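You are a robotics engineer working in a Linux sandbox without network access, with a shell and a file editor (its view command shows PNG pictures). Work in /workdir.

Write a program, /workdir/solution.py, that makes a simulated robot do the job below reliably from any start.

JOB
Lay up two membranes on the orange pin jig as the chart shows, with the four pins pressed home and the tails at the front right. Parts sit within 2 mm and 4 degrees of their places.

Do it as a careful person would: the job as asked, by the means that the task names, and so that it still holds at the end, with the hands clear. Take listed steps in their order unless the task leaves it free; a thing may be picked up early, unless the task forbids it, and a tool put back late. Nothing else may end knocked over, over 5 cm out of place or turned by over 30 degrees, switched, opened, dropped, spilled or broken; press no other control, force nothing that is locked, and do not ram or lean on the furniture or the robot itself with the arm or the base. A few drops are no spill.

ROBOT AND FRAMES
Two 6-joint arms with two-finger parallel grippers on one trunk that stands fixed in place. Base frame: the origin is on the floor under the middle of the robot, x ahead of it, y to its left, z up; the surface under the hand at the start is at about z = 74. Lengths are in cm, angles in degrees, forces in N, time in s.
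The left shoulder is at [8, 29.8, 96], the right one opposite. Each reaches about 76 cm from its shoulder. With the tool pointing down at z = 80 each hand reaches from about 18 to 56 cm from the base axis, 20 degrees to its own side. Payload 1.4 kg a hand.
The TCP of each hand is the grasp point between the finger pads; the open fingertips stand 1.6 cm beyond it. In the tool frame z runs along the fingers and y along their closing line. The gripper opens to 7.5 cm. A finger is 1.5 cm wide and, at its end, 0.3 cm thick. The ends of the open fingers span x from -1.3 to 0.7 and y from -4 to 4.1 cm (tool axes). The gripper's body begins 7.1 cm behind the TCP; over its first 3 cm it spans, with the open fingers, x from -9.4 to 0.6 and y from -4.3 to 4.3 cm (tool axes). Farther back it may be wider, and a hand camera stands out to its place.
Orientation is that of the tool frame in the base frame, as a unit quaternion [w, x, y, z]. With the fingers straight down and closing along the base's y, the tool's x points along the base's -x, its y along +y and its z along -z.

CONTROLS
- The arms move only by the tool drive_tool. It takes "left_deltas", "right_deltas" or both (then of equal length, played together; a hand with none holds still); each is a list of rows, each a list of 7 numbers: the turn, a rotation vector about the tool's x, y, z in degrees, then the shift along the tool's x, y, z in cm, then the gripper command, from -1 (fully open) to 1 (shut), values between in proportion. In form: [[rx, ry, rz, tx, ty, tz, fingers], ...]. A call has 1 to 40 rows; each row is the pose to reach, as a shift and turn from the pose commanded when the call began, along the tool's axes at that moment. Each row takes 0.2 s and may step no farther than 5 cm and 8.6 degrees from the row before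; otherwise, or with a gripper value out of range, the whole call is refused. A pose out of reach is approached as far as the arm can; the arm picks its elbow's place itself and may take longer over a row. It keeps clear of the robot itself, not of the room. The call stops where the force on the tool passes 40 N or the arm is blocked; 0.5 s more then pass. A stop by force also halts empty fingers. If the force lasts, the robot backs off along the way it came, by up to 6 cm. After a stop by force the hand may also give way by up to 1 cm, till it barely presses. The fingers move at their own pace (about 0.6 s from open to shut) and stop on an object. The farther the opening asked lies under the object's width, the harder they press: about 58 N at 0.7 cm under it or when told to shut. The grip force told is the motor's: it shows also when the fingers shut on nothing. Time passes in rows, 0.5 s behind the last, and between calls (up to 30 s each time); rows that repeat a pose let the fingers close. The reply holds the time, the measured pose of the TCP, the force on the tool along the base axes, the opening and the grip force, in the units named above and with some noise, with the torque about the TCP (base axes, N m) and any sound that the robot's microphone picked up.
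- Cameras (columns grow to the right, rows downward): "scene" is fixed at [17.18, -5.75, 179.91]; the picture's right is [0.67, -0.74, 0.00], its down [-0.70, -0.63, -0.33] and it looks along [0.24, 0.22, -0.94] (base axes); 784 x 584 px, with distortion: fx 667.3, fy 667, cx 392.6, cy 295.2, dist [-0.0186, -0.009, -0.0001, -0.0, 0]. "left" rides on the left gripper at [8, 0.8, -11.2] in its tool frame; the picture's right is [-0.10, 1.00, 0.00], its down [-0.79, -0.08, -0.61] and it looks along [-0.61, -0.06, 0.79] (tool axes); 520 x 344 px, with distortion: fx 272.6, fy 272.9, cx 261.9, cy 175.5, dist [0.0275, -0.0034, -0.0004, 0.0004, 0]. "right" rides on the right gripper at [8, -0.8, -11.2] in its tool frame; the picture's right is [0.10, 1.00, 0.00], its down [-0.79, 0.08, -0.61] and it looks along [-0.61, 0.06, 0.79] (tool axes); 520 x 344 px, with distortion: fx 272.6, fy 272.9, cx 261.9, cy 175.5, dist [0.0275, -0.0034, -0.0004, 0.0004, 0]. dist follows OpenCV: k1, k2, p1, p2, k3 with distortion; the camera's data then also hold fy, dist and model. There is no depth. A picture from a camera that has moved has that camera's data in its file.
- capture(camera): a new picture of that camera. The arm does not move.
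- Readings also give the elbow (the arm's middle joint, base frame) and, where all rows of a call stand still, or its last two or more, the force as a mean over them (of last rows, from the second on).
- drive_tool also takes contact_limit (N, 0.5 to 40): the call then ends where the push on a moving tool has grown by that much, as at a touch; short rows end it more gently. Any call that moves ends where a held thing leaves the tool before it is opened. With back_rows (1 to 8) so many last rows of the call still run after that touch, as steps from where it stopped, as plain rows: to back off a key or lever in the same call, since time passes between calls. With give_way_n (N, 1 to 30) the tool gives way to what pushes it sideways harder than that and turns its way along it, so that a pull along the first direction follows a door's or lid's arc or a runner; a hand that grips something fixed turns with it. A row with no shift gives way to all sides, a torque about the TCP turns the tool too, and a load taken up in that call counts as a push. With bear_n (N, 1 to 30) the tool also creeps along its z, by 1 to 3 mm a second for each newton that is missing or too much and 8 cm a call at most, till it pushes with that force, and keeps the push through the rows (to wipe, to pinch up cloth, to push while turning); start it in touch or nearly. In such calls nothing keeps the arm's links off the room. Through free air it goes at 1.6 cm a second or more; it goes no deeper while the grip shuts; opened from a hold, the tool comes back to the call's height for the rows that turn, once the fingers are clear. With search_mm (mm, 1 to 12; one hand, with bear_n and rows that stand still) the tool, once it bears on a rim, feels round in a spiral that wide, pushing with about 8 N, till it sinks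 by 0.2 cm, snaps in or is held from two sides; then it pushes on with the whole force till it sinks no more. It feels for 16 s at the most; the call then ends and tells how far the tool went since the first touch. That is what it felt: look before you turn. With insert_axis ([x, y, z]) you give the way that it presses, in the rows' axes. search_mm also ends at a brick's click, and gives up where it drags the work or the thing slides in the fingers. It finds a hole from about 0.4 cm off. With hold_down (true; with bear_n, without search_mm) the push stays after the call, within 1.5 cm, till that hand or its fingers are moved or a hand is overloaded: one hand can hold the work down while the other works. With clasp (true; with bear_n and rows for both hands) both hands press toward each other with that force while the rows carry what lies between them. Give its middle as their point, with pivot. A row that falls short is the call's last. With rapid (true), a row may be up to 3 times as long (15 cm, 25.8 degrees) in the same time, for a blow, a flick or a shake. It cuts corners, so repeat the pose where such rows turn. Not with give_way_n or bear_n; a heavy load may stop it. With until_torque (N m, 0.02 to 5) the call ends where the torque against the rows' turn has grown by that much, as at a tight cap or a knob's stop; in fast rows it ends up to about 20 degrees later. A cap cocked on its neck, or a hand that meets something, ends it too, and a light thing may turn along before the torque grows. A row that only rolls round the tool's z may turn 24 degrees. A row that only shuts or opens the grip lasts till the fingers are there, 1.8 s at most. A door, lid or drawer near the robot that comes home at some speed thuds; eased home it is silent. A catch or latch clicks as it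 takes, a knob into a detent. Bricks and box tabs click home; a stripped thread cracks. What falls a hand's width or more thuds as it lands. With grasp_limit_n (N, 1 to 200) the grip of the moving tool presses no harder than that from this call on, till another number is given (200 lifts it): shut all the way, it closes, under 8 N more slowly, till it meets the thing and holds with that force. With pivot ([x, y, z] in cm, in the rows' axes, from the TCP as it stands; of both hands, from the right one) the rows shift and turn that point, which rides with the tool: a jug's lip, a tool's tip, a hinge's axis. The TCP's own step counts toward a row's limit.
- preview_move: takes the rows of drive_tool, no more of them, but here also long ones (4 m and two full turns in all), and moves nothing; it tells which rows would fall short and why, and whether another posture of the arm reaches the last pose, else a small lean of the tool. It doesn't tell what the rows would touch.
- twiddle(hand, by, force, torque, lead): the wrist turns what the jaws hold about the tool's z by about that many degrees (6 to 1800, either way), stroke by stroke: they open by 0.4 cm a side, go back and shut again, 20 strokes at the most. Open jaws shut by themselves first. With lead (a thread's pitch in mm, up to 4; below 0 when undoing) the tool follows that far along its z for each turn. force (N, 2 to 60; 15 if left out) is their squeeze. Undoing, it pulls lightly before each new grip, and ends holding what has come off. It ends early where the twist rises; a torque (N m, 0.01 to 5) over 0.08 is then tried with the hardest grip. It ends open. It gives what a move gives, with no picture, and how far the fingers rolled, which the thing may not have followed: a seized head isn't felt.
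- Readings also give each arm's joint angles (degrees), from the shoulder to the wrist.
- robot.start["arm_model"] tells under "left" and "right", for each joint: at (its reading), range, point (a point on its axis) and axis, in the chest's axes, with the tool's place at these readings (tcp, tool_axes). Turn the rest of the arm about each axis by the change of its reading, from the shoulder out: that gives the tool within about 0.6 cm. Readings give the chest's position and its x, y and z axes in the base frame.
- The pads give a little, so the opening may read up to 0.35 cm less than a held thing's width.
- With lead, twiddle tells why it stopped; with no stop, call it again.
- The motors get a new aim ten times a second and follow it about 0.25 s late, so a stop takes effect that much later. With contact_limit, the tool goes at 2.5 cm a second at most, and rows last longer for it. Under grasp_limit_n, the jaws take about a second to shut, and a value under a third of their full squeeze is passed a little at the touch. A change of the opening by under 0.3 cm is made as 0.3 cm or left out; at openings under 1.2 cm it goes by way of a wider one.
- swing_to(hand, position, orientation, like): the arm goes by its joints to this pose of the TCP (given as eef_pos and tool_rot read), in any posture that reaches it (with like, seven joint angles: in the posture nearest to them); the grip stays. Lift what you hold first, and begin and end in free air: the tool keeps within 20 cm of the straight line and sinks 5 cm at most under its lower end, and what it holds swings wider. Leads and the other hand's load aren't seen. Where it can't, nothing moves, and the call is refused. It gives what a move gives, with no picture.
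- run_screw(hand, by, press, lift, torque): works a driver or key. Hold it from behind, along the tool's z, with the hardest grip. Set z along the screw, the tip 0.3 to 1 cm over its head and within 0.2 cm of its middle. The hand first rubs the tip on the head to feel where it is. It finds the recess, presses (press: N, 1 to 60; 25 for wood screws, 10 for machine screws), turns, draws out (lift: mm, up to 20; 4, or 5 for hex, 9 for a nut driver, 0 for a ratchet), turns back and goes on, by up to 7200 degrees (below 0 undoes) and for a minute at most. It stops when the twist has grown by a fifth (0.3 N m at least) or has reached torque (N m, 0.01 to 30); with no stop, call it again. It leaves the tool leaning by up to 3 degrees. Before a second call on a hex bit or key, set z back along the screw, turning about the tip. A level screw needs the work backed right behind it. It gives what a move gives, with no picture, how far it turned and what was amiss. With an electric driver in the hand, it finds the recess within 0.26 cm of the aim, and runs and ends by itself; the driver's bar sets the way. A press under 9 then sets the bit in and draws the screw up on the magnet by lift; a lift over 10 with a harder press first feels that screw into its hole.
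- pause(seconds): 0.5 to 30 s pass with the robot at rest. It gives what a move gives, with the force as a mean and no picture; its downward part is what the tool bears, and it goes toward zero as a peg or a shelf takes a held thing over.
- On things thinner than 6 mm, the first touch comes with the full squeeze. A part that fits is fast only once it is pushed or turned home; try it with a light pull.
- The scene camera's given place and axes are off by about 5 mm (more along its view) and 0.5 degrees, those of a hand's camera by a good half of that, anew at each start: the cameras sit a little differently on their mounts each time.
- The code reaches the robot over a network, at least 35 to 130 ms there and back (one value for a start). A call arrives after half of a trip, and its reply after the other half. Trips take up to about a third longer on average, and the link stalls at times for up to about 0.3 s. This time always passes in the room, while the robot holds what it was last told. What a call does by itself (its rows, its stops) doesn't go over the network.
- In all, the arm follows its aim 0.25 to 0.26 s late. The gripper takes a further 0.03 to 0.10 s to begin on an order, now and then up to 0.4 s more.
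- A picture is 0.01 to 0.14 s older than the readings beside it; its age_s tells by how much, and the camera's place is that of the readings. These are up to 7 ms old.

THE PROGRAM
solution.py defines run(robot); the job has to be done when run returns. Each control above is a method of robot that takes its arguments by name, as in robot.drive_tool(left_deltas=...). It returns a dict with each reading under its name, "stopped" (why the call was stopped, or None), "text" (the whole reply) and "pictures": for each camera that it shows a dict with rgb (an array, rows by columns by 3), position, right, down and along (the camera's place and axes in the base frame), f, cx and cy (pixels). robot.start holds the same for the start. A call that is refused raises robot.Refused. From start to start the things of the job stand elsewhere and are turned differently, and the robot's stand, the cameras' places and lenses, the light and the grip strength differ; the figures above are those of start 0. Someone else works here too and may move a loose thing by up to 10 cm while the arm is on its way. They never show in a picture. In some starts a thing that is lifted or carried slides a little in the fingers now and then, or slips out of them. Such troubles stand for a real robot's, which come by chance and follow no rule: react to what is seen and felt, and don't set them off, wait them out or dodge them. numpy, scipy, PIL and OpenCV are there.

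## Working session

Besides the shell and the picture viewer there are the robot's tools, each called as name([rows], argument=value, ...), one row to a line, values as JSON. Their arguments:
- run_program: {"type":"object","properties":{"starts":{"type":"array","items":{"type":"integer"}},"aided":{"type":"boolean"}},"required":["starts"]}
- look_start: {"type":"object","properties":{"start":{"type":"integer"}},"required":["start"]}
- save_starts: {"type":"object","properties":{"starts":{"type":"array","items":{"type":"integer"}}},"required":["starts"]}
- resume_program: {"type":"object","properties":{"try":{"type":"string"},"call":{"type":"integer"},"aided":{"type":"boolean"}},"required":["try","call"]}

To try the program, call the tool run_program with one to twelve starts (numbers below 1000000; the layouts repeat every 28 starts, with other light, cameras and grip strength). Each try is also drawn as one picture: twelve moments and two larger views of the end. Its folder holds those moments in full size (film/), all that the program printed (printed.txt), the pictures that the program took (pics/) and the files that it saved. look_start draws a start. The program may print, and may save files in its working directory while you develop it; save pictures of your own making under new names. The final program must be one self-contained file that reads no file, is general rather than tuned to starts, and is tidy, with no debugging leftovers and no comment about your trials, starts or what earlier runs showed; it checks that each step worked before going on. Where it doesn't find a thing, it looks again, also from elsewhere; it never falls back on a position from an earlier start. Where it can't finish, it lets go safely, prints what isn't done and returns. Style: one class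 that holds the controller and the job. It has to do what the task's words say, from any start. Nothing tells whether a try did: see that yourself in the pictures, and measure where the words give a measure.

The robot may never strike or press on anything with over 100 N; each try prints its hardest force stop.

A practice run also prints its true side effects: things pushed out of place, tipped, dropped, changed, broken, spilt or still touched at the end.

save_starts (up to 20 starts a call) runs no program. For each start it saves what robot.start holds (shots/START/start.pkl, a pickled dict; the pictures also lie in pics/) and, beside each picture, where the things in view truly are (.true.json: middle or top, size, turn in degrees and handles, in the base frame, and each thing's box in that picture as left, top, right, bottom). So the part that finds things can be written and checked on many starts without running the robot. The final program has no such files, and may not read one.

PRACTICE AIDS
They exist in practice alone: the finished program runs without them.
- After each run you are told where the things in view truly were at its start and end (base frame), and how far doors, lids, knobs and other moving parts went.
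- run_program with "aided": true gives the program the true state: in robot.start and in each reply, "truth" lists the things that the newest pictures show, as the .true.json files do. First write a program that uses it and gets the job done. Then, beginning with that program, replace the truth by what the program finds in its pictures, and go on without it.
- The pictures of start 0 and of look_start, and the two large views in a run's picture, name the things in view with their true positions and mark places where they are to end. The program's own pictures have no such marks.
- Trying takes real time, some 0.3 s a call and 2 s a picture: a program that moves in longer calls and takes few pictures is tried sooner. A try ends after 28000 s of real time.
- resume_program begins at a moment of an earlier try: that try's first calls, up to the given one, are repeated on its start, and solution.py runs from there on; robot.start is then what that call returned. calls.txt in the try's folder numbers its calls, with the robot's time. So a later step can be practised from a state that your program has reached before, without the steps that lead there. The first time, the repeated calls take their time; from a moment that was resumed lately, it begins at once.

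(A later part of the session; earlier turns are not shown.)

look_start(start=25)

```text
t: 0.0
left_eef_pos: [31.48, 11.14, 95.75]
left_tool_rot: [0.0, 0.003, 1.0, -0.002]
left_force: [0.1, 0.4, 0.6]
left_wrist_torque: [-0.01, 0.04, 0.0]
left_width: 7.5
left_gripper_force: 0.1
left_joint angles: [32.2, 17.8, 0.0, 89.0, 73.0, 89.8, 31.9]
left_elbow: [14.5, 24.62, 121.11]
right_eef_pos: [30.19, -14.25, 97.87]
right_tool_rot: [-0.001, -0.001, 1.0, 0.002]
right_force: [-1.3, 0.2, 0.0]
right_wrist_torque: [0.03, 0.01, -0.02]
right_width: 7.5
right_gripper_force: 0.0
right_joint angles: [28.8, 11.8, 0.0, 91.7, 76.4, 89.8, 28.7]
right_elbow: [12.5, -26.4, 121.78]
chest position: [-0.01, -0.0, 96.01]
chest axes: [[1.0, -0.0004, 0.0], [0.0004, 1.0, 0.0], [0.0, 0.0, 1.0]]
pictures: runs/004_start25/pics/000_scene.png, runs/004_start25/pics/000_right.png, runs/004_start25/pics/000_left.png
```

View /workdir/runs/003_start2/pics/000_scene.png

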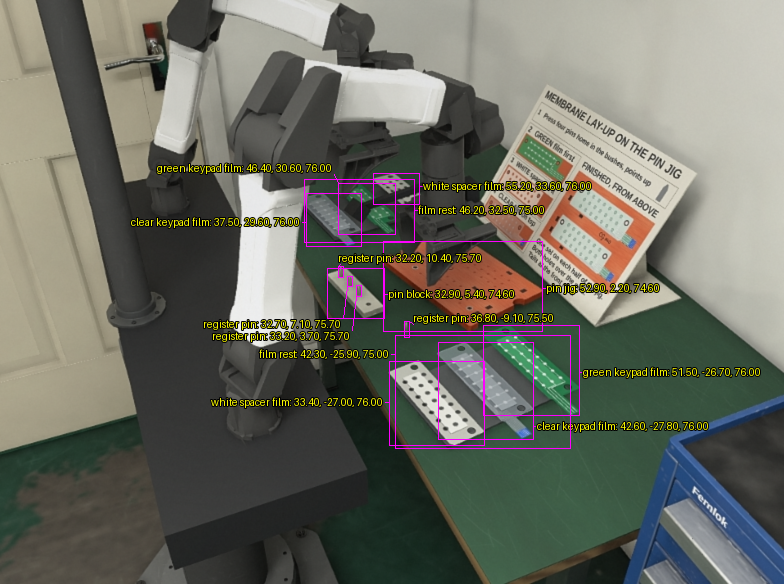

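View /workdir/runs/004_start25/pics/000_scene.png

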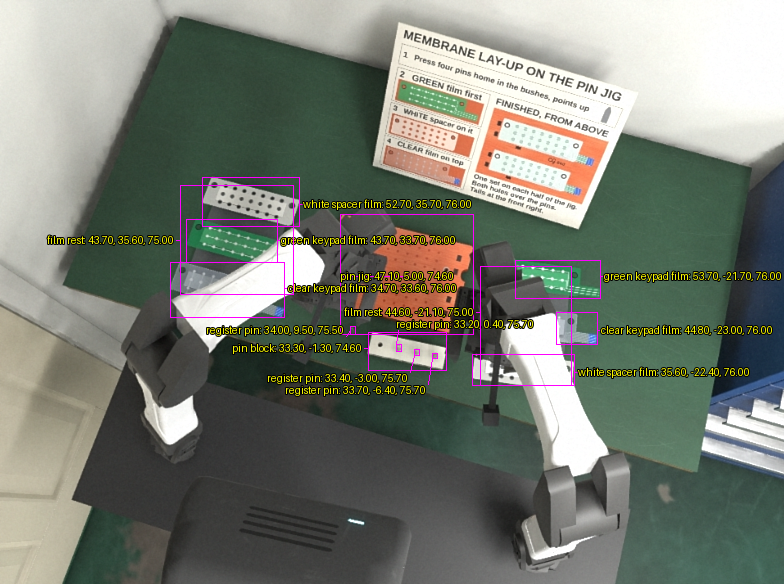

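```bash
cd /workdir; python3 -c "
from PIL import Image
M=Image.new('RGB',(520*4,344*4))
for i,s in enumerate([1,2,5,8,9,12,22,25]):
    for j,c in enumerate(['left','right']):
        k=i*2+j
        M.paste(Image.open(f'shots/{s}/pics/000_{c}.png'),(520*(k%4),344*(k//4)))
M.save('pics/h.png')
"; cat shots/2/pics/000_left.json; echo; cat shots/5/pics/000_left.json; echo;  cat shots/9/pics/000_left.json; python3 -c "
import pickle,numpy as np
from scipy.spatial.transform import Rotation as R
for s in range(28):
    d=pickle.load(open(f'shots/{s}/start.pkl','rb'))
    o=[]
    for h in ['left','right']:
        q=d[h+'_tool_rot']; Rm=R.from_quat(q[1:]+q[:1]).as_matrix(); p=d['pictures'][h]
        o.append((np.round(Rm.T@(p['position']-d[h+'_eef_pos']),1).tolist(),np.round(Rm.T@p['along'],2).tolist(),np.round(Rm.T@p['right'],2).tolist(),p['f'],p['rgb'].shape[:2]))
    print(s,*o, d['pictures']['scene']['rgb'].shape[:2])
"
```

```text
{"position": [23.85, 10.76, 106.94], "right": [0.1035, 0.9946, -0.0019], "down": [0.7841, -0.0805, 0.6154], "along": [0.6119, -0.0652, -0.7883], "f": 272.6, "cx": 261.9, "cy": 175.5, "fy": 272.9, "dist": [0.0275, -0.0034, -0.0004, 0.0004, 0], "model": "radial", "age_s": 0.135}
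{"position": [25.26, 22.17, 109.81], "right": [0.1021, 0.9948, -0.0072], "down": [0.7853, -0.0761, 0.6144], "along": [0.6106, -0.0683, -0.789], "f": 272.6, "cx": 261.9, "cy": 175.5, "fy": 272.9, "dist": [0.0275, -0.0034, -0.0004, 0.0004, 0], "model": "radial", "age_s": 0.017}
{"position": [26.09, 20.8, 106.89], "right": [0.1015, 0.9948, -0.0068], "down": [0.7825, -0.0756, 0.6181], "along": [0.6143, -0.0681, -0.7861], "f": 272.6, "cx": 261.9, "cy": 175.5, "fy": 272.9, "dist": [0.0275, -0.0034, -0.0004, 0.0004, 0], "model": "radial", "age_s": 0.023}0 ([8.0, 0.8, -11.2], [-0.61, -0.06, 0.79], [-0.1, 1.0, 0.0], 272.6, (344, 520)) ([8.0, -0.9, -11.2], [-0.61, 0.06, 0.79], [0.1, 1.0, -0.0], 272.6, (344, 520)) (584, 784)
1 ([8.0, 0.9, -11.2], [-0.61, -0.06, 0.79], [-0.1, 1.0, -0.0], 272.6, (344, 520)) ([8.1, -0.7, -11.2], [-0.61, 0.06, 0.79], [0.1, 1.0, -0.0], 272.6, (344, 520)) (584, 784)
2 ([8.0, 0.8, -11.3], [-0.61, -0.06, 0.79], [-0.1, 1.0, 0.0], 272.6, (344, 520)) ([8.0, -0.9, -11.2], [-0.61, 0.06, 0.79], [0.1, 1.0, 0.0], 272.6, (344, 520)) (584, 784)
3 ([7.9, 0.8, -11.1], [-0.61, -0.06, 0.79], [-0.1, 1.0, -0.0], 272.6, (344, 520)) ([8.1, -0.8, -11.1], [-0.61, 0.06, 0.79], [0.1, 1.0, -0.0], 272.6, (344, 520)) (584, 784)
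4 ([8.1, 0.8, -11.2], [-0.61, -0.06, 0.79], [-0.1, 1.0, 0.0], 272.6, (344, 520)) ([8.0, -0.9, -11.2], [-0.61, 0.06, 0.79], [0.1, 1.0, 0.0], 272.6, (344, 520)) (584, 784)
5 ([8.0, 0.8, -11.2], [-0.61, -0.06, 0.79], [-0.1, 1.0, 0.0], 272.6, (344, 520)) ([8.0, -0.7, -11.2], [-0.61, 0.06, 0.79], [0.1, 1.0, 0.0], 272.6, (344, 520)) (584, 784)
6 ([8.0, 0.8, -11.2], [-0.61, -0.06, 0.79], [-0.1, 1.0, 0.0], 272.6, (344, 520)) ([8.1, -0.7, -11.2], [-0.61, 0.06, 0.79], [0.1, 1.0, 0.0], 272.6, (344, 520)) (584, 784)
7 ([8.0, 0.7, -11.2], [-0.61, -0.06, 0.79], [-0.1, 1.0, -0.0], 272.6, (344, 520)) ([7.9, -0.7, -11.1], [-0.61, 0.06, 0.79], [0.1, 1.0, -0.0], 272.6, (344, 520)) (584, 784)
8 ([7.9, 0.8, -11.2], [-0.61, -0.06, 0.79], [-0.1, 1.0, -0.0], 272.6, (344, 520)) ([8.0, -0.7, -11.2], [-0.61, 0.06, 0.79], [0.1, 1.0, -0.0], 272.6, (344, 520)) (584, 784)
9 ([8.0, 0.7, -11.2], [-0.61, -0.06, 0.79], [-0.1, 1.0, 0.0], 272.6, (344, 520)) ([7.9, -0.7, -11.2], [-0.61, 0.06, 0.79], [0.1, 1.0, 0.0], 272.6, (344, 520)) (584, 784)
10 ([8.1, 0.8, -11.2], [-0.61, -0.06, 0.79], [-0.1, 1.0, -0.0], 272.6, (344, 520)) ([8.0, -0.9, -11.2], [-0.61, 0.06, 0.79], [0.1, 1.0, -0.0], 272.6, (344, 520)) (584, 784)
11 ([7.9, 0.8, -11.2], [-0.61, -0.06, 0.79], [-0.1, 1.0, 0.0], 272.6, (344, 520)) ([8.1, -0.7, -11.2], [-0.61, 0.06, 0.79], [0.1, 1.0, -0.0], 272.6, (344, 520)) (584, 784)
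12 ([7.9, 0.8, -11.2], [-0.61, -0.06, 0.79], [-0.1, 1.0, 0.0], 272.6, (344, 520)) ([8.0, -0.7, -11.2], [-0.61, 0.06, 0.79], [0.1, 1.0, -0.0], 272.6, (344, 520)) (584, 784)
13 ([8.0, 0.7, -11.2], [-0.61, -0.06, 0.79], [-0.1, 1.0, -0.0], 272.6, (344, 520)) ([7.9, -0.8, -11.1], [-0.61, 0.06, 0.79], [0.1, 1.0, 0.0], 272.6, (344, 520)) (584, 784)
14 ([8.0, 0.8, -11.2], [-0.61, -0.06, 0.79], [-0.1, 1.0, 0.0], 272.6, (344, 520)) ([8.0, -0.7, -11.1], [-0.61, 0.06, 0.79], [0.1, 1.0, 0.0], 272.6, (344, 520)) (584, 784)
15 ([8.0, 0.8, -11.2], [-0.61, -0.06, 0.79], [-0.1, 1.0, 0.0], 272.6, (344, 520)) ([8.0, -0.7, -11.1], [-0.61, 0.06, 0.79], [0.1, 1.0, 0.0], 272.6, (344, 520)) (584, 784)
16 ([7.9, 0.7, -11.1], [-0.61, -0.06, 0.79], [-0.1, 1.0, -0.0], 272.6, (344, 520)) ([7.9, -0.8, -11.2], [-0.61, 0.06, 0.79], [0.1, 1.0, -0.0], 272.6, (344, 520)) (584, 784)
17 ([8.0, 0.8, -11.2], [-0.61, -0.06, 0.79], [-0.1, 1.0, -0.0], 272.6, (344, 520)) ([8.1, -0.7, -11.1], [-0.61, 0.06, 0.79], [0.1, 1.0, -0.0], 272.6, (344, 520)) (584, 784)
18 ([8.0, 0.8, -11.2], [-0.61, -0.06, 0.79], [-0.1, 1.0, 0.0], 272.6, (344, 520)) ([8.1, -0.7, -11.2], [-0.61, 0.06, 0.79], [0.1, 1.0, 0.0], 272.6, (344, 520)) (584, 784)
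19 ([8.0, 0.8, -11.2], [-0.61, -0.06, 0.79], [-0.1, 1.0, 0.0], 272.6, (344, 520)) ([7.9, -0.8, -11.1], [-0.61, 0.06, 0.79], [0.1, 1.0, 0.0], 272.6, (344, 520)) (584, 784)
20 ([8.0, 0.8, -11.2], [-0.61, -0.06, 0.79], [-0.1, 1.0, 0.0], 272.6, (344, 520)) ([8.1, -0.8, -11.2], [-0.61, 0.06, 0.79], [0.1, 1.0, -0.0], 272.6, (344, 520)) (584, 784)
21 ([7.9, 0.8, -11.2], [-0.61, -0.06, 0.79], [-0.1, 1.0, 0.0], 272.6, (344, 520)) ([8.0, -0.6, -11.1], [-0.61, 0.06, 0.79], [0.1, 1.0, -0.0], 272.6, (344, 520)) (584, 784)
22 ([8.1, 0.8, -11.2], [-0.61, -0.06, 0.79], [-0.1, 1.0, -0.0], 272.6, (344, 520)) ([7.9, -0.9, -11.1], [-0.61, 0.06, 0.79], [0.1, 1.0, -0.0], 272.6, (344, 520)) (584, 784)
23 ([8.0, 0.8, -11.2], [-0.61, -0.06, 0.79], [-0.1, 1.0, -0.0], 272.6, (344, 520)) ([8.1, -0.9, -11.1], [-0.61, 0.06, 0.79], [0.1, 1.0, -0.0], 272.6, (344, 520)) (584, 784)
24 ([8.0, 0.8, -11.2], [-0.61, -0.06, 0.79], [-0.1, 1.0, -0.0], 272.6, (344, 520)) ([8.0, -0.9, -11.2], [-0.61, 0.06, 0.79], [0.1, 1.0, -0.0], 272.6, (344, 520)) (584, 784)
25 ([8.0, 0.8, -11.2], [-0.61, -0.06, 0.79], [-0.1, 1.0, 0.0], 272.6, (344, 520)) ([8.1, -0.7, -11.2], [-0.61, 0.06, 0.79], [0.1, 1.0, 0.0], 272.6, (344, 520)) (584, 784)
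26 ([8.1, 0.8, -11.2], [-0.61, -0.06, 0.79], [-0.1, 1.0, 0.0], 272.6, (344, 520)) ([8.0, -0.9, -11.2], [-0.61, 0.06, 0.79], [0.1, 1.0, -0.0], 272.6, (344, 520)) (584, 784)
27 ([8.1, 0.8, -11.2], [-0.61, -0.06, 0.79], [-0.1, 1.0, 0.0], 272.6, (344, 520)) ([8.0, -0.9, -11.2], [-0.61, 0.06, 0.79], [0.1, 1.0, -0.0], 272.6, (344, 520)) (584, 784)
```

View /workdir/pics/h.png

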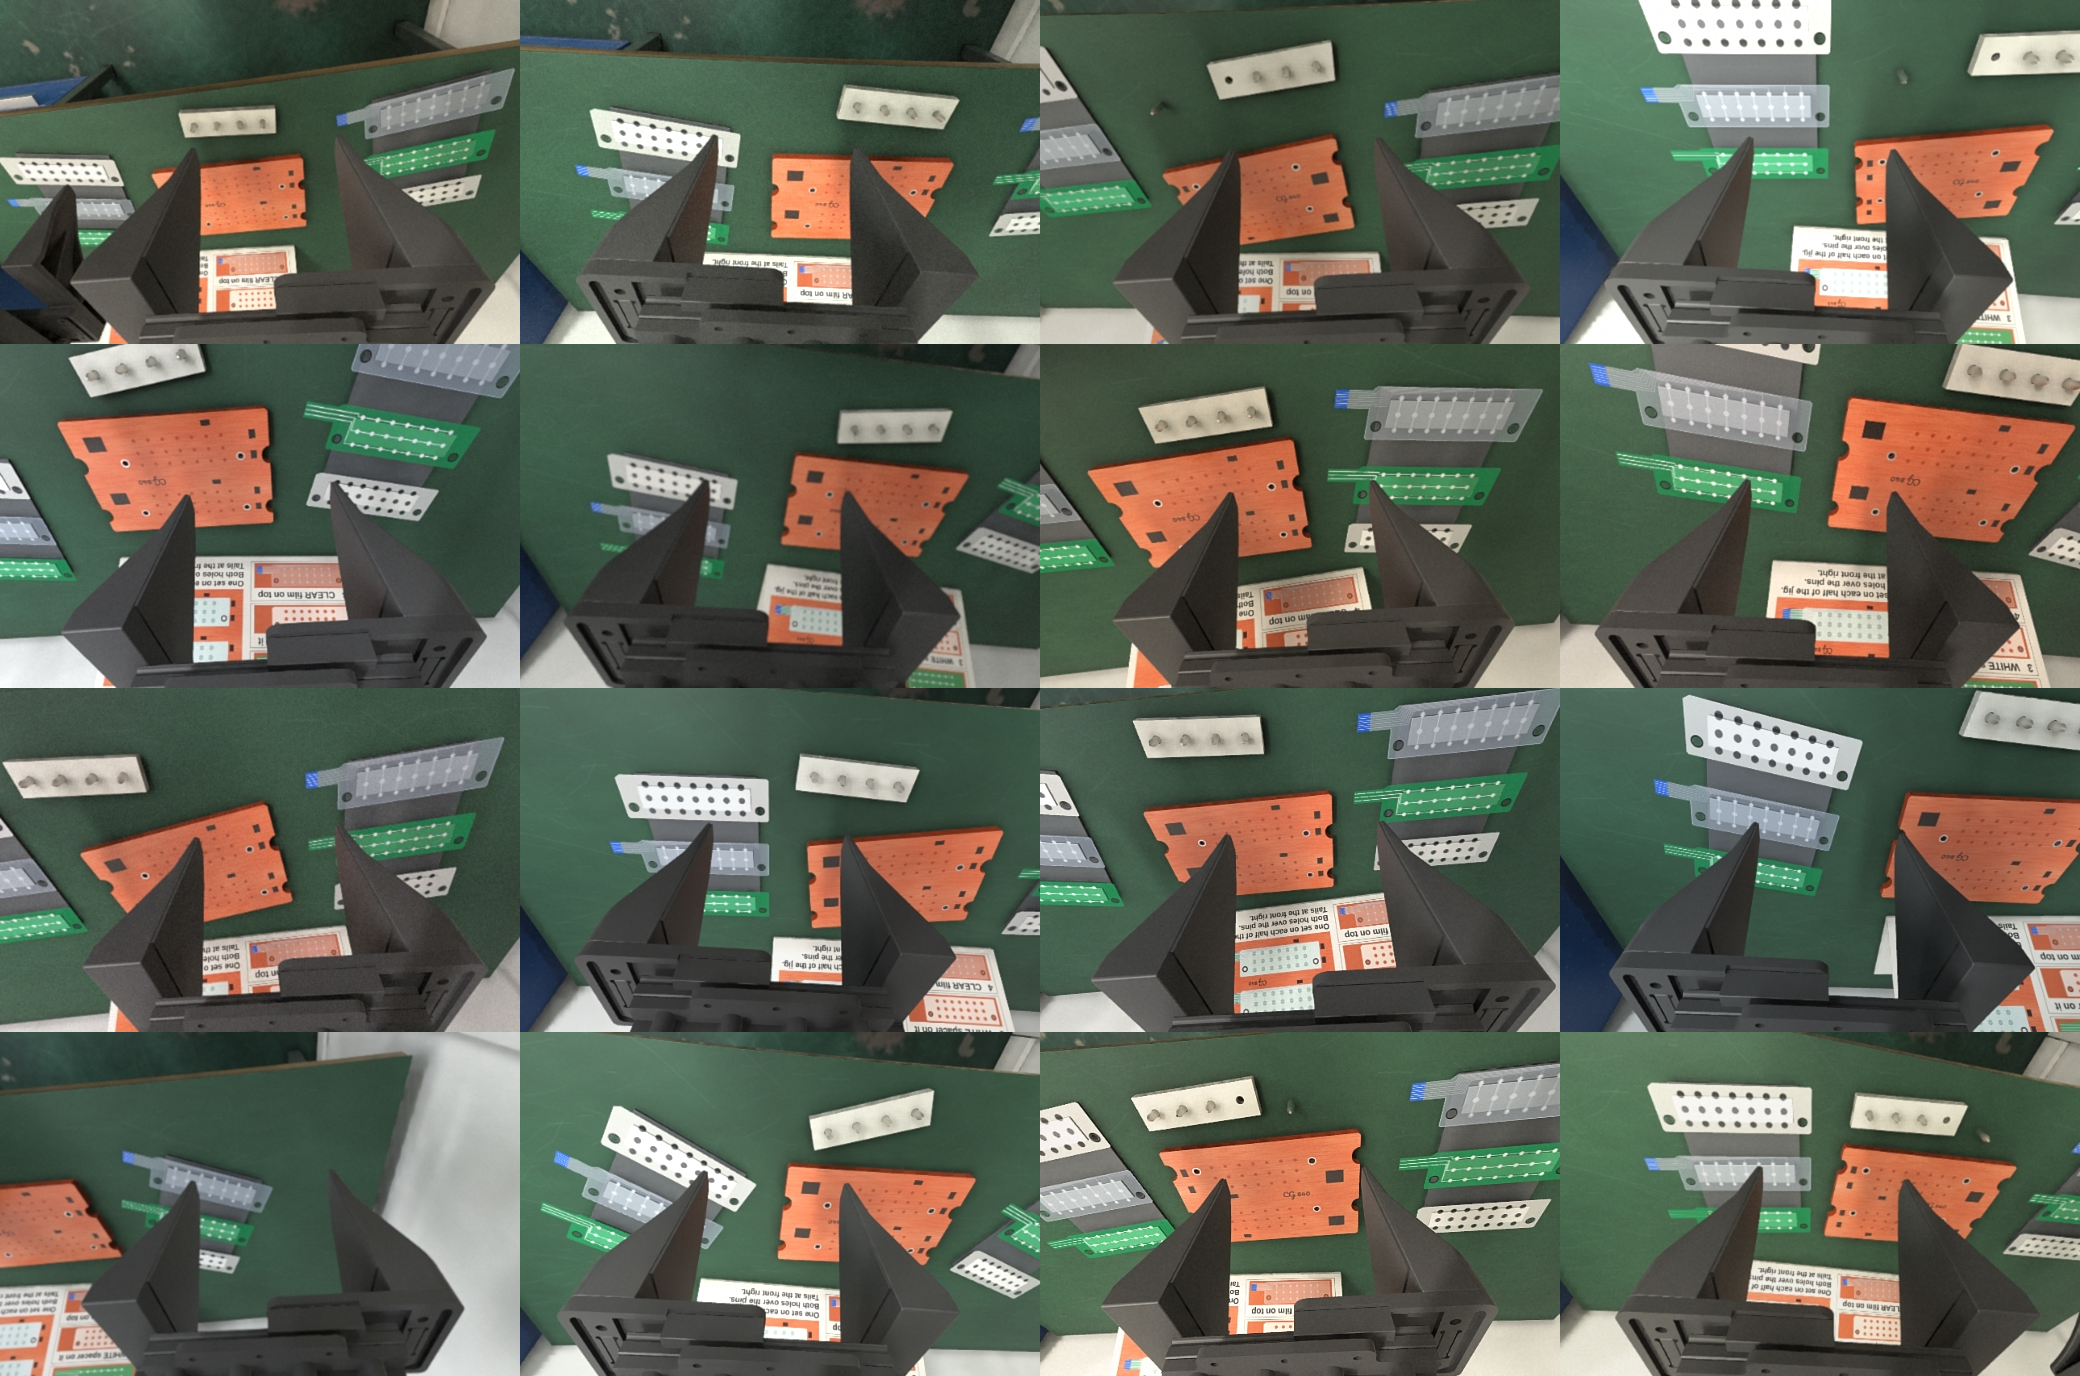

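```bash
cd /workdir; cat > kin.py <<'E'
import numpy as np,pickle
from scipy.spatial.transform import Rotation as Rot
class Arm:
    def __init__(s,m,chest):
        k=[0,1,3,4,5,6]
        s.at=np.array(m['at'])[k]; s.rng=np.array(m['range'])[k]
        s.pt=np.array(m['point'])[k]+chest; ax=np.array(m['axis'])[k]; s.ax=ax/np.linalg.norm(ax,axis=1)[:,None]
        s.tcp=np.array(m['tcp'])+chest; u,_,v=np.linalg.svd(np.array(m['tool_axes']).T); s.R=u@v
    def fk(s,q,full=False):
        R=np.eye(3);t=np.zeros(3);P=[];A=[]
        for i in range(6):
            P.append(R@s.pt[i]+t);A.append(R@s.ax[i])
            Ri=Rot.from_rotvec(s.ax[i]*np.radians(q[i]-s.at[i])).as_matrix()
            t=R@(s.pt[i]-Ri@s.pt[i])+t; R=R@Ri
        if full: return R@s.tcp+t,R@s.R,np.array(P),np.array(A)
        return R@s.tcp+t,R@s.R
    def ik(s,p,R,q0=None,n=80):
        q=np.array(s.at if q0 is None else q0,float)
        for _ in range(n):
            pp,RR,P,A=s.fk(q,True)
            e=np.r_[p-pp,20*Rot.from_matrix(R@RR.T).as_rotvec()]
            if np.linalg.norm(e)<1e-3: break
            J=np.r_[np.cross(A,pp-P).T,20*A.T]
            d=np.degrees(np.linalg.solve(J.T@J+1.0*np.eye(6),J.T@e))
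            d*=min(1,25/np.abs(d).max())
            q=np.clip(q+d,s.rng[:,0],s.rng[:,1])
        return q,np.linalg.norm(e)
def load(st):
    d=pickle.load(open(f'shots/{st}/start.pkl','rb'))
    return {h:Arm(d['arm_model'][h],np.array(d['chest position'])) for h in ['left','right']},d
if __name__=='__main__':
    np.set_printoptions(precision=2,suppress=True)
    A,d=load(2)
    for h in A:
        a=A[h]
        p,R,P,Ax=a.fk([0,0,90,90,90,0],True); print(h,p,R,P,Ax,sep='\n')
    a=A['left']
    for z in [76.5,80,84]:
      for yaw in [0,90,-90]:
        R=Rot.from_euler('z',yaw,degrees=True).as_matrix()@np.diag([-1,1,-1.])
        q=None
        for x in np.arange(30,70,.5):
            q1,e=a.ik(np.array([x,30,z]),R,q)
            if e>.05: print(z,yaw,x-.5,q);break
            q=q1
E
python3 kin.py
```

```text
left
[ 28.09  29.98 104.36]
[[-1.  0. -0.]
 [ 0.  1. -0.]
 [ 0. -0. -1.]]
[[  5.99  29.98  91.91]
 [  8.    29.98  96.  ]
 [  7.99  29.98 122.4 ]
 [ 32.5   29.98 128.4 ]
 [ 36.45  29.98 121.  ]
 [ 32.49  29.98 117.47]]
[[ 0.  0. -1.]
 [ 0.  1.  0.]
 [ 0.  1. -0.]
 [ 0.  1. -0.]
 [ 1. -0. -0.]
 [ 0.  0.  1.]]
right
[ 28.1  -30.02 104.37]
[[-1. -0.  0.]
 [-0.  1. -0.]
 [-0. -0. -1.]]
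[[  5.99 -30.02  91.91]
 [  7.99 -30.01  96.  ]
 [  7.99 -30.02 122.4 ]
 [ 32.49 -30.02 128.4 ]
 [ 36.44 -30.02 121.  ]
 [ 32.49 -30.02 117.47]]
[[ 0.  0.  1.]
 [ 0.  1.  0.]
 [ 0.  1. -0.]
 [ 0.  1.  0.]
 [-1.  0. -0.]
 [ 0. -0. -1.]]
76.5 0 55.0 [-0.02 83.34 17.07 79.58 90.   -0.02]
76.5 90 59.0 [-4.77 79.58 24.73 75.68 90.   85.24]
76.5 -90 59.0 [  4.72  79.56  24.77  75.66  90.01 -85.27]
80 0 54.5 [-0.03 77.71 20.56 81.72 90.   -0.02]
80 90 58.5 [-4.81 74.93 26.18 78.88 90.   85.2 ]
80 -90 58.5 [  4.76  74.91  26.21  78.86  90.01 -85.23]
84 0 53.5 [-0.03 70.5  25.91 83.57 90.   -0.02]
84 90 57.5 [-4.91 68.62 29.65 81.71 90.   85.1 ]
84 -90 57.5 [  4.86  68.61  29.68  81.7   90.01 -85.14]
```

```bash
cd /workdir; cat > solution.py <<'E'
import numpy as np, pickle, os, sys
from scipy.spatial.transform import Rotation as Rot
def tool(yaw,tilt=0):
    return Rot.from_euler('z',yaw,degrees=True).as_matrix()@np.diag([-1,1,-1.])@Rot.from_euler('y',tilt,degrees=True).as_matrix()
def quat(R):
    q=Rot.from_matrix(R).as_quat(); return [float(q[3]),float(q[0]),float(q[1]),float(q[2])]
def run(robot):
    print(os.getcwd(), os.path.exists('/workdir/kin.py'), [m for m in dir(robot) if not m.startswith('_')])
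    log=[]
    def call(name,**k):
        r=getattr(robot,name)(**k); log.append((name,k,r)); 
        print(name,k if name!='drive_tool' else '', list(r.get('pictures',{})), r.get('stopped'))
        return r
    T={t['name']:t for t in robot.start['truth']}
    print(robot.start['truth'][:2])
    r=call('swing_to',hand='right',position=[25,-40,100],orientation=quat(tool(0))); print(r['text'])
    r=call('swing_to',hand='left',position=[25,40,100],orientation=quat(tool(0)))
    r=call('capture',camera='scene'); print(r['text'], list(r))
    j=np.array(T['pin jig']['centre'])
    for d,yaw,tilt in [((6,0,12),0,0),((6,0,8),0,0),((8,5,8),0,0),((8,-5,8),0,0),((2,0,12),0,-25),((0,-3,10),-90,0),((0,3,10),90,0),((-12,0,8),0,0),((-13,0,6),0,0)]:
        r=call('swing_to',hand='left',position=list(map(float,j+d)),orientation=quat(tool(yaw,tilt)))
        print(j+d,r['left_eef_pos'],r['left_tool_rot'],r['left_force'])
        call('capture',camera='left')
    r=call('swing_to',hand='left',position=[25,40,100],orientation=quat(tool(0)))
    for f in [t for t in robot.start['truth'] if t['name'].endswith('film') and t['centre'][1]<0]:
        c=np.array(f['centre'])
        r=call('swing_to',hand='right',position=list(map(float,c+[6,0,6])),orientation=quat(tool(f['yaw']+90)))
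        call('capture',camera='right')
        r=call('swing_to',hand='right',position=list(map(float,c+[0,0,5])),orientation=quat(tool(f['yaw']+180)))
        call('capture',camera='right')
    for g in [0,0.5,1]:
        r=call('drive_tool',right_deltas=[[0,0,0,0,0,0,g]]*3); print(r['text'])
        call('capture',camera='right')
    r=call('preview_move',right_deltas=[[0,0,0,0,-40,0,-1]]); print(r)
    pickle.dump((robot.start,log),open('log.pkl','wb'))
E
```

```text
(no output)
```

run_program(starts=[16], aided=true)

```text
start 16: the program crashed; ended at 19 s after 25 calls; force stops 0; side effects: none; picture: runs/005_start16/film.png
truly, at the start (base frame, cm): pin jig middle [38.5, 9.0, 74.6], turned -90.0 degrees; clear keypad film middle [21.9, 37.2, 76.0], turned -96.0 degrees; green keypad film middle [30.9, 36.2, 76.0], turned -96.0 degrees; white spacer film middle [40.0, 37.2, 76.0], turned -96.0 degrees; white spacer film middle [24.1, -20.8, 76.0], turned -71.0 degrees; clear keypad film middle [33.2, -19.7, 76.0], turned -71.0 degrees; green keypad film middle [41.7, -16.8, 76.0], turned -71.0 degrees; register pin middle [22.2, 14.7, 75.7], turned -85.0 degrees; register pin middle [22.5, 11.3, 75.7], turned -85.0 degrees; register pin middle [22.8, 7.9, 75.7], turned -85.0 degrees; register pin middle [23.1, 4.5, 75.7], turned -85.0 degrees; film rest middle [32.6, -17.9, 75.0], turned -71.0 degrees; pin block middle [22.7, 9.6, 74.6], turned -85.0 degrees; film rest middle [31.1, 38.1, 75.0], turned -96.0 degrees; lay-up chart middle [60.8, 15.3, 87.3], turned -90.0 degrees
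truly, at the end (base frame, cm): pin jig middle [38.5, 9.0, 74.6], turned -90.0 degrees; clear keypad film middle [21.9, 37.2, 76.0], turned -96.0 degrees; green keypad film middle [30.9, 36.2, 76.0], turned -96.0 degrees; white spacer film middle [40.0, 37.2, 76.0], turned -96.0 degrees; white spacer film middle [24.1, -20.8, 76.0], turned -71.0 degrees; clear keypad film middle [33.2, -19.7, 76.0], turned -71.0 degrees; green keypad film middle [41.7, -16.8, 76.0], turned -71.0 degrees; register pin middle [22.2, 14.7, 75.7], turned -85.0 degrees; register pin middle [22.5, 11.3, 75.7], turned -85.0 degrees; register pin middle [22.8, 7.9, 75.7], turned -85.0 degrees; register pin middle [23.1, 4.5, 75.7], turned -85.0 degrees; film rest middle [32.6, -17.9, 75.0], turned -71.0 degrees; film rest middle [31.1, 38.1, 75.0], turned -96.0 degrees; pin block middle [22.7, 9.6, 74.6], turned -85.0 degrees
capture {'camera': 'left'} ['left'] None
swing_to {'hand': 'left', 'position': [46.5, 4.0, 82.6], 'orientation': [0.0, 0.0, 1.0, 0.0]} [] None
[46.5  4.  82.6] [46.61, 3.99, 82.73] [0.002, 0.002, 1.0, -0.003] [-10.7, 6.4, 0.3]
capture {'camera': 'left'} ['left'] None
swing_to {'hand': 'left', 'position': [40.5, 9.0, 86.6], 'orientation': [0.21643961393810288, 0.0, 0.9762960071199334, 0.0]} [] None
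[40.5  9.  86.6] [40.46, 9.01, 86.48] [0.213, 0.003, 0.977, 0.0] [4.3, -4.1, 0.1]
capture {'camera': 'left'} ['left'] None
swing_to {'hand': 'left', 'position': [38.5, 6.0, 84.6], 'orientation': [0.0, 0.7071067811865475, 0.7071067811865477, 0.0]} [] None
[38.5  6.  84.6] [38.59, 5.97, 84.71] [0.003, 0.706, 0.708, 0.001] [0.7, -0.6, 1.4]
capture {'camera': 'left'} ['left'] None
swing_to {'hand': 'left', 'position': [38.5, 12.0, 84.6], 'orientation': [0.0, -0.7071067811865475, 0.7071067811865477, 0.0]} [] None
[38.5 12.  84.6] [38.48, 12.1, 84.54] [0.0, -0.706, 0.708, 0.002] [5.8, -1.6, -0.6]
capture {'camera': 'left'} ['left'] None
swing_to {'hand': 'left', 'position': [26.5, 9.0, 82.6], 'orientation': [0.0, 0.0, 1.0, 0.0]} [] None
[26.5  9.  82.6] [26.47, 8.94, 82.58] [-0.001, -0.003, 1.0, 0.001] [1.6, -1.6, -0.3]
capture {'camera': 'left'} ['left'] None
swing_to {'hand': 'left', 'position': [25.5, 9.0, 80.6], 'orientation': [0.0, 0.0, 1.0, 0.0]} [] None
[25.5  9.  80.6] [25.54, 9.05, 80.71] [0.0, 0.0, 1.0, -0.001] [0.4, 1.5, 2.0]
capture {'camera': 'left'} ['left'] None
swing_to {'hand': 'left', 'position': [25, 40, 100], 'orientation': [0.0, 0.0, 1.0, 0.0]} [] None
swing_to {'hand': 'right', 'position': [30.1, -20.8, 82.0], 'orientation': [0.0, -0.16504760586067765, 0.9862856015372313, 0.0]} [] None
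capture {'camera': 'right'} ['right'] None
Traceback (most recent call last):
  File "solution.py", line 29, in run
    r=call('swing_to',hand='right',position=list(map(float,c+[0,0,5])),orientation=quat(tool(f['yaw']+180)))
  File "solution.py", line 11, in call
    r=getattr(robot,name)(**k); log.append((name,k,r));
Refused: it found no way there; nothing moved
```

```bash
cd /workdir; ls runs/005_start16 runs/005_start16/*/; head -c 2500 runs/005_start16/printed.txt; cat runs/005_start16/calls.txt | head; cat > mont.py <<'E'
import sys
from PIL import Image
def mont(files,out,cols=3,scale=1.0):
    ims=[Image.open(f).convert('RGB') for f in files]
    w=int(max(i.width for i in ims)*scale);h=int(max(i.height for i in ims)*scale)
    M=Image.new('RGB',(w*cols,h*((len(ims)+cols-1)//cols)))
    for k,i in enumerate(ims): M.paste(i.resize((int(i.width*scale),int(i.height*scale)),Image.LANCZOS),(w*(k%cols),h*(k//cols)))
    M.save(out)
if __name__=='__main__': mont(sys.argv[4:],sys.argv[1],int(sys.argv[2]),float(sys.argv[3]))
E
python3 mont.py pics/a.png 3 1.2 $(ls runs/005_start16/pics/*left.png | tail -9) 
```

```text
runs/005_start16:
calls.txt
film
film.png
pics
printed.txt
solution.py

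runs/005_start16/film/:
00_0s.png
01_0s.png
02_3s.png
03_3s.png
04_3s.png
05_10s.png
06_10s.png
07_15s.png
08_15s.png
09_15s.png
10_19s.png
11_19s.png

runs/005_start16/pics/:
000_left.json
000_left.png
000_right.json
000_right.png
000_scene.json
000_scene.png
003_scene.json
003_scene.png
005_left.json
005_left.png
007_left.json
007_left.png
009_left.json
009_left.png
011_left.json
011_left.png
014_left.json
014_left.png
016_left.json
016_left.png
018_left.json
018_left.png
020_left.json
020_left.png
023_left.json
023_left.png
026_right.json
026_right.png
/workdir/runs/005_start16 True ['Refused', 'start']
[{'name': 'pin jig', 'centre': [38.5, 9.0, 74.6], 'size': [26.0, 17.6, 1.2], 'yaw': -90.0, 'tilt': 0, 'foot_top_z': [74.0, 75.2]}, {'name': 'clear keypad film', 'centre': [21.9, 37.2, 76.0], 'size': [21.8, 5.6, 0.1], 'yaw': -96.0, 'tilt': 0, 'foot_top_z': [76.0, 76.1]}]
swing_to {'hand': 'right', 'position': [25, -40, 100], 'orientation': [0.0, 0.0, 1.0, 0.0]} [] None
t: 1.4
left_eef_pos: [28.43, 17.43, 99.87]
left_tool_rot: [-0.001, 0.003, 1.0, -0.003]
left_force: [-1.1, -0.2, -0.2]
left_wrist_torque: [-0.02, -0.02, 0.04]
left_width: 7.49
left_gripper_force: 0.0
left_joint angles: [24.9, 5.3, 0.0, 94.8, 79.8, 89.6, 24.6]
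left_elbow: [10.0, 28.09, 122.31]
right_eef_pos: [25.06, -40.21, 100.01]
right_tool_rot: [-0.002, 0.003, 1.0, -0.004]
right_force: [3.4, -1.4, 1.6]
right_wrist_torque: [-0.08, 0.0, -0.05]
right_width: 7.49
right_gripper_force: 0.0
right_joint angles: [-23.1, -3.5, 0.0, 103.4, 80.0, 90.6, -22.8]
right_elbow: [6.39, -30.21, 122.39]
chest position: [0.0, -0.0, 95.99]
chest axes: [[1.0, -0.0001, 0.0], [0.0001, 1.0, 0.0], [0.0, 0.0, 1.0]]
swing_to {'hand': 'left', 'position': [25, 40, 100], 'orientation': [0.0, 0.0, 1.0, 0.0]} [] None
capture {'camera': 'scene'} ['scene'] None
taken ['stopped', 'text', 'taken', 'truth', 'pictures']
swing_to {'hand': 'left', 'position': [44.5, 9.0, 86.6], 'orientation': [0.0, 0.0, 1.0, 0.0]} [] None
[44.5  9.  86.6] [44.64, 9.05, 86.7] [0.003, 0.001, 1.0, -0.003] [-9.1, 5.3, -1.0]
capture {'camera': 'left'} ['left'] None
swing_to {'hand': 'left', 'position': [44.5, 9.0, 82.6], 'orientation': [0.0, 0.0, 1.0, 0.0]} [] None
[44.5  9.  82.6] [44.53, 9.01, 82.82] [0.001, 0.002, 1.0, -0.002] [-3.7, 0.8, 2.7]
capture {'camera': 'left'} ['left'] None
swing_to {'hand': 'left', 'position': [46.5, 14.0, 82.6], 'orientation': [0.0, 0.0, 1.0, 0.0]} [] None
[46.5 14.  82.6] [46.46, 13.98, 82.56] [-0.002, -0.003, 1.0, -0.001] [-4.4, 1.6, 0.2]
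capture {'camera': 'left'} ['left'] None
swing_to {'hand': 'left', 'position': [46.5, 4.0, 82.6], 'orientation': [0.0, 0.0, 1.0, 0.0]} [] None
[46.5  4.  82.6] [46.61, 3.99, 82.73] [0.002, 0.002, 1.0, -0.003] [-10.7, 6.4, 0.3]
capture {'camera': 'left'} ['left'] None
swing_to {'hand': 'left', 'position': [40.5, 9.0, 86.6], 'orientation': [0.21643961393810288, 0.0, 0.9762960071199334, 0.0]} [] None
[40.5  9.  86.6] [40.46, 9.01, 86.48] [0.213, 0.003, 0.977, 0.0] [4.3, -4.1, 0.1]
capture {'camera': 'left'} ['left'] None
swing_to {'hand': 1 1.4 s swing_to
2 2.8 s swing_to
3 2.9 s capture
4 4.4 s swing_to
5 4.5 s capture
6 5.4 s swing_to
7 5.5 s capture
8 6.4 s swing_to
9 6.5 s capture
10 7.7 s swing_to
```

View /workdir/pics/a.png

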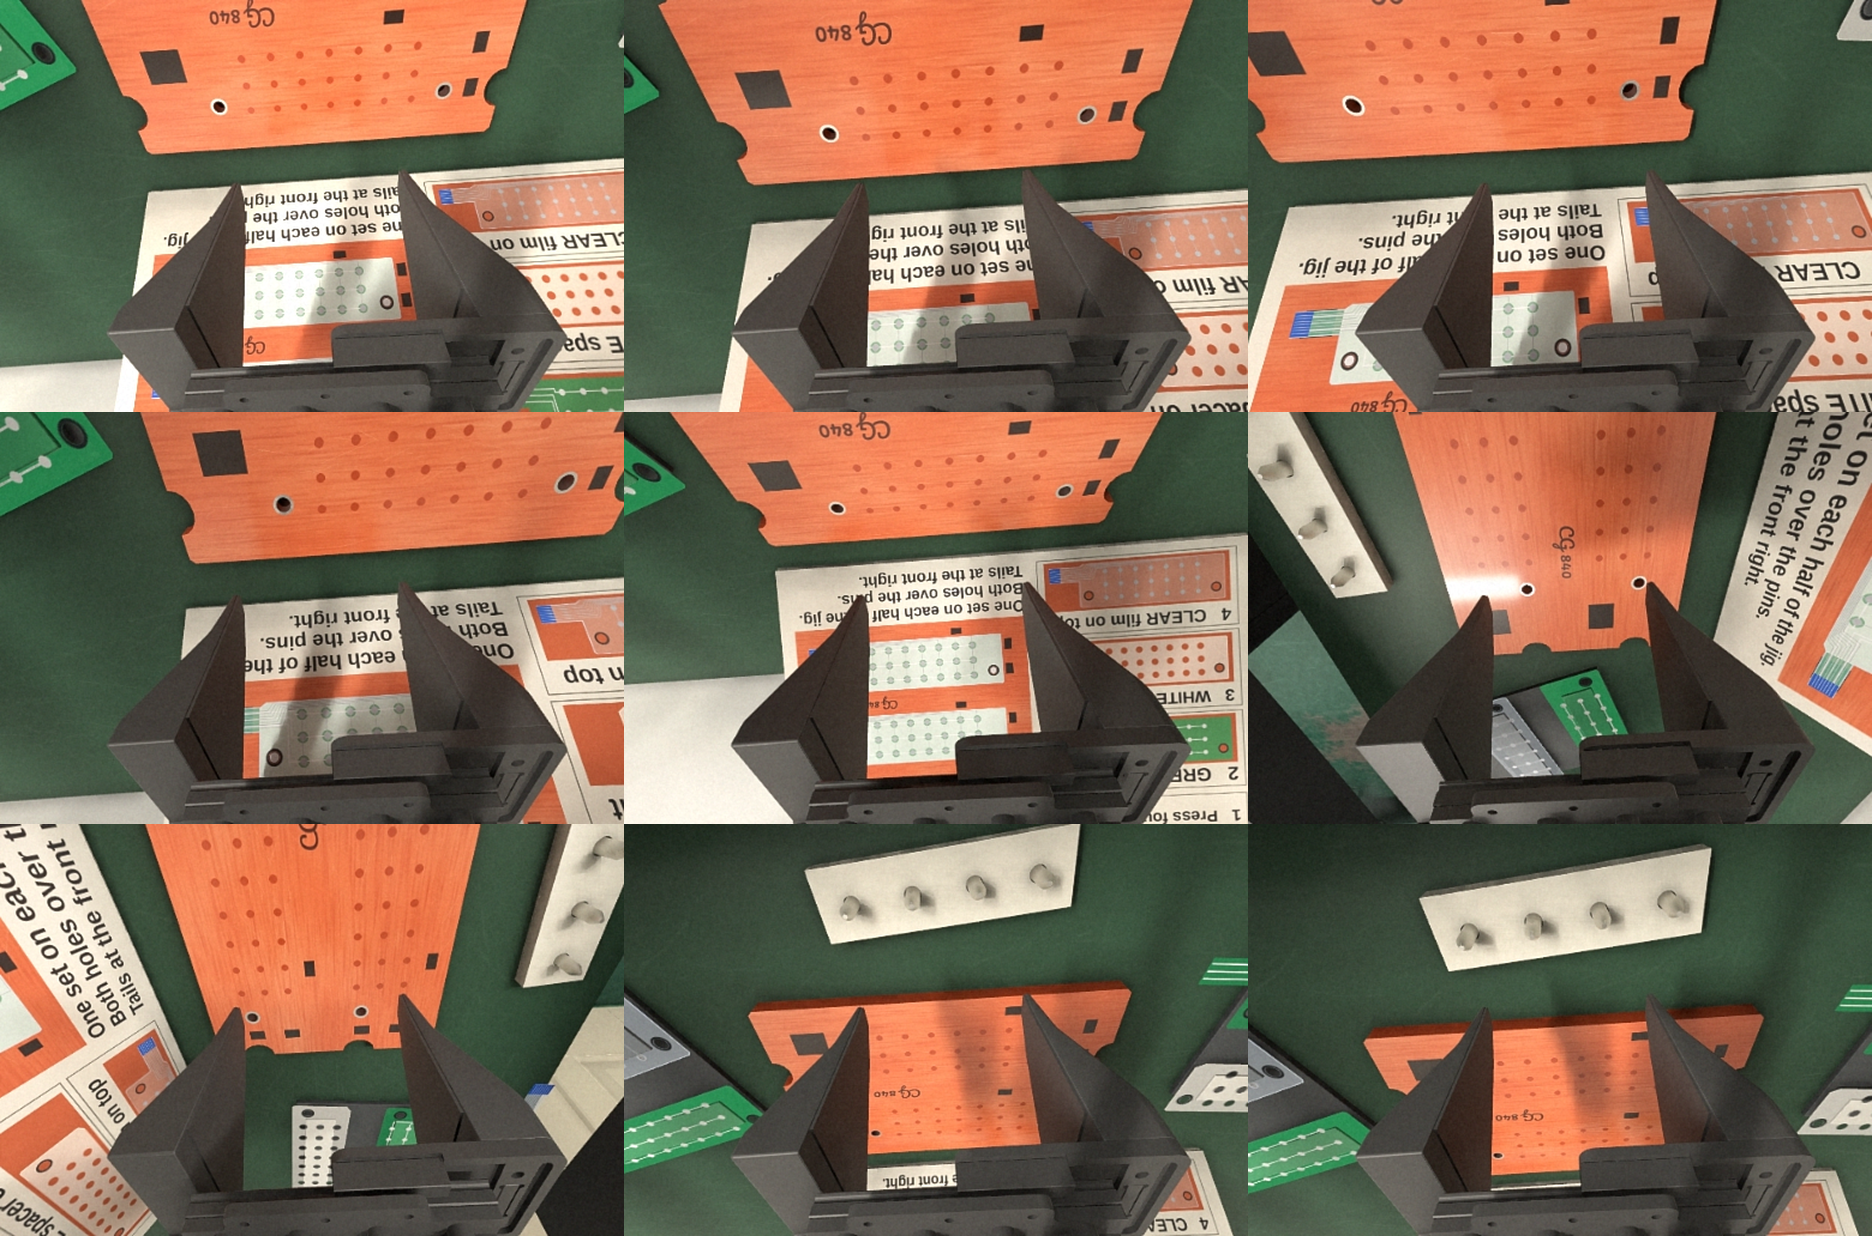

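```bash
cd /workdir; cat > dev.py <<'E'
import numpy as np, pickle, os, sys
from scipy.spatial.transform import Rotation as Rot
np.set_printoptions(precision=2,suppress=True,linewidth=200)
def tool(yaw,tilt=0,roll=0):
    return Rot.from_euler('z',yaw,degrees=True).as_matrix()@np.diag([-1,1,-1.])@Rot.from_euler('y',tilt,degrees=True).as_matrix()@Rot.from_euler('x',roll,degrees=True).as_matrix()
def quat(R):
    q=Rot.from_matrix(R).as_quat(); return [float(q[3]),float(q[0]),float(q[1]),float(q[2])]
def mat(q): return Rot.from_quat(list(q[1:])+[q[0]]).as_matrix()
class Dev:
    def __init__(s,robot):
        s.robot=robot; s.log=[('start',{},robot.start)]; s.r=robot.start; s.truth=robot.start.get('truth')
    def call(s,name,**k):
        try: r=getattr(s.robot,name)(**k)
        except s.robot.Refused as e:
            print('REFUSED',name,e); return None
        s.log.append((name,k,r))
        if 'left_eef_pos' in r: s.r=r
        if r.get('stopped'): print(len(s.log)-1,'stopped',r['stopped'])
        return r
    def swing(s,h,p,R,**k): return s.call('swing_to',hand=h,position=[float(v) for v in p],orientation=quat(R),**k)
    def cap(s,c): return s.call('capture',camera=c)
    def look(s,h,target,dist,yaw,tilt,roll=0):
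        R=tool(yaw,tilt,roll); cam=np.array([8,0,-11.2]); al=np.array([-.42,0,.907])
        p=np.array(target)-R@(cam+dist*al)
        if s.swing(h,p,R): print('look',len(s.log),p); return s.cap(h)
    def save(s): pickle.dump(s.log,open('log.pkl','wb'))
E
cat > solution.py <<'E'
import sys; sys.path.insert(0,'/workdir')
from dev import *
def run(robot):
    d=Dev(robot)
    T={t['name']:t for t in robot.start['truth']}
    d.swing('right',[25,-40,100],tool(0)); d.swing('left',[25,40,100],tool(0)); d.cap('scene')
    j=np.array(T['pin jig']['centre'])
    for off,dist,yaw,tilt in [((0,0,.6),26,0,25),((3,0,.6),20,0,25),((-4,0,.6),20,0,25),((0,6,.6),20,-20,25),((0,-6,.6),20,-20,25)]:
        d.look('left',j+off,dist,yaw,tilt)
    b=np.array(T['pin block']['centre'])
    d.look('left',b+[0,0,.6],18,0,15)
    d.look('left',b+[0,0,.6],20,-60,-30)
    d.swing('left',[25,40,100],tool(0))
    for f in [t for t in robot.start['truth'] if t['name'].endswith('film') and t['centre'][1]<0]:
        c=np.array(f['centre'])
        d.look('right',c,18,f['yaw']+90,25)
        d.look('right',c,21,f['yaw']+180,0)
        d.look('right',c,21,f['yaw'],0)
    c=[np.array(t['centre']) for t in robot.start['truth'] if t['name']=='film rest' and t['centre'][1]<0][0]
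    d.look('right',c+[0,-4,0],24,80,-35)
    d.look('right',c,24,0,-35)
    d.swing('right',[30,-45,90],tool(0))
    for g in [-1,-.5,0,0.5,1]:
        r=d.call('drive_tool',right_deltas=[[0,0,0,0,0,0,g]]*3); print(r['right_width'],list(r['pictures']))
        d.cap('right')
    r=d.call('preview_move',right_deltas=[[0,0,0,0,-40,0,-1]]); print(r)
    d.save()
E
```

```text
(no output)
```

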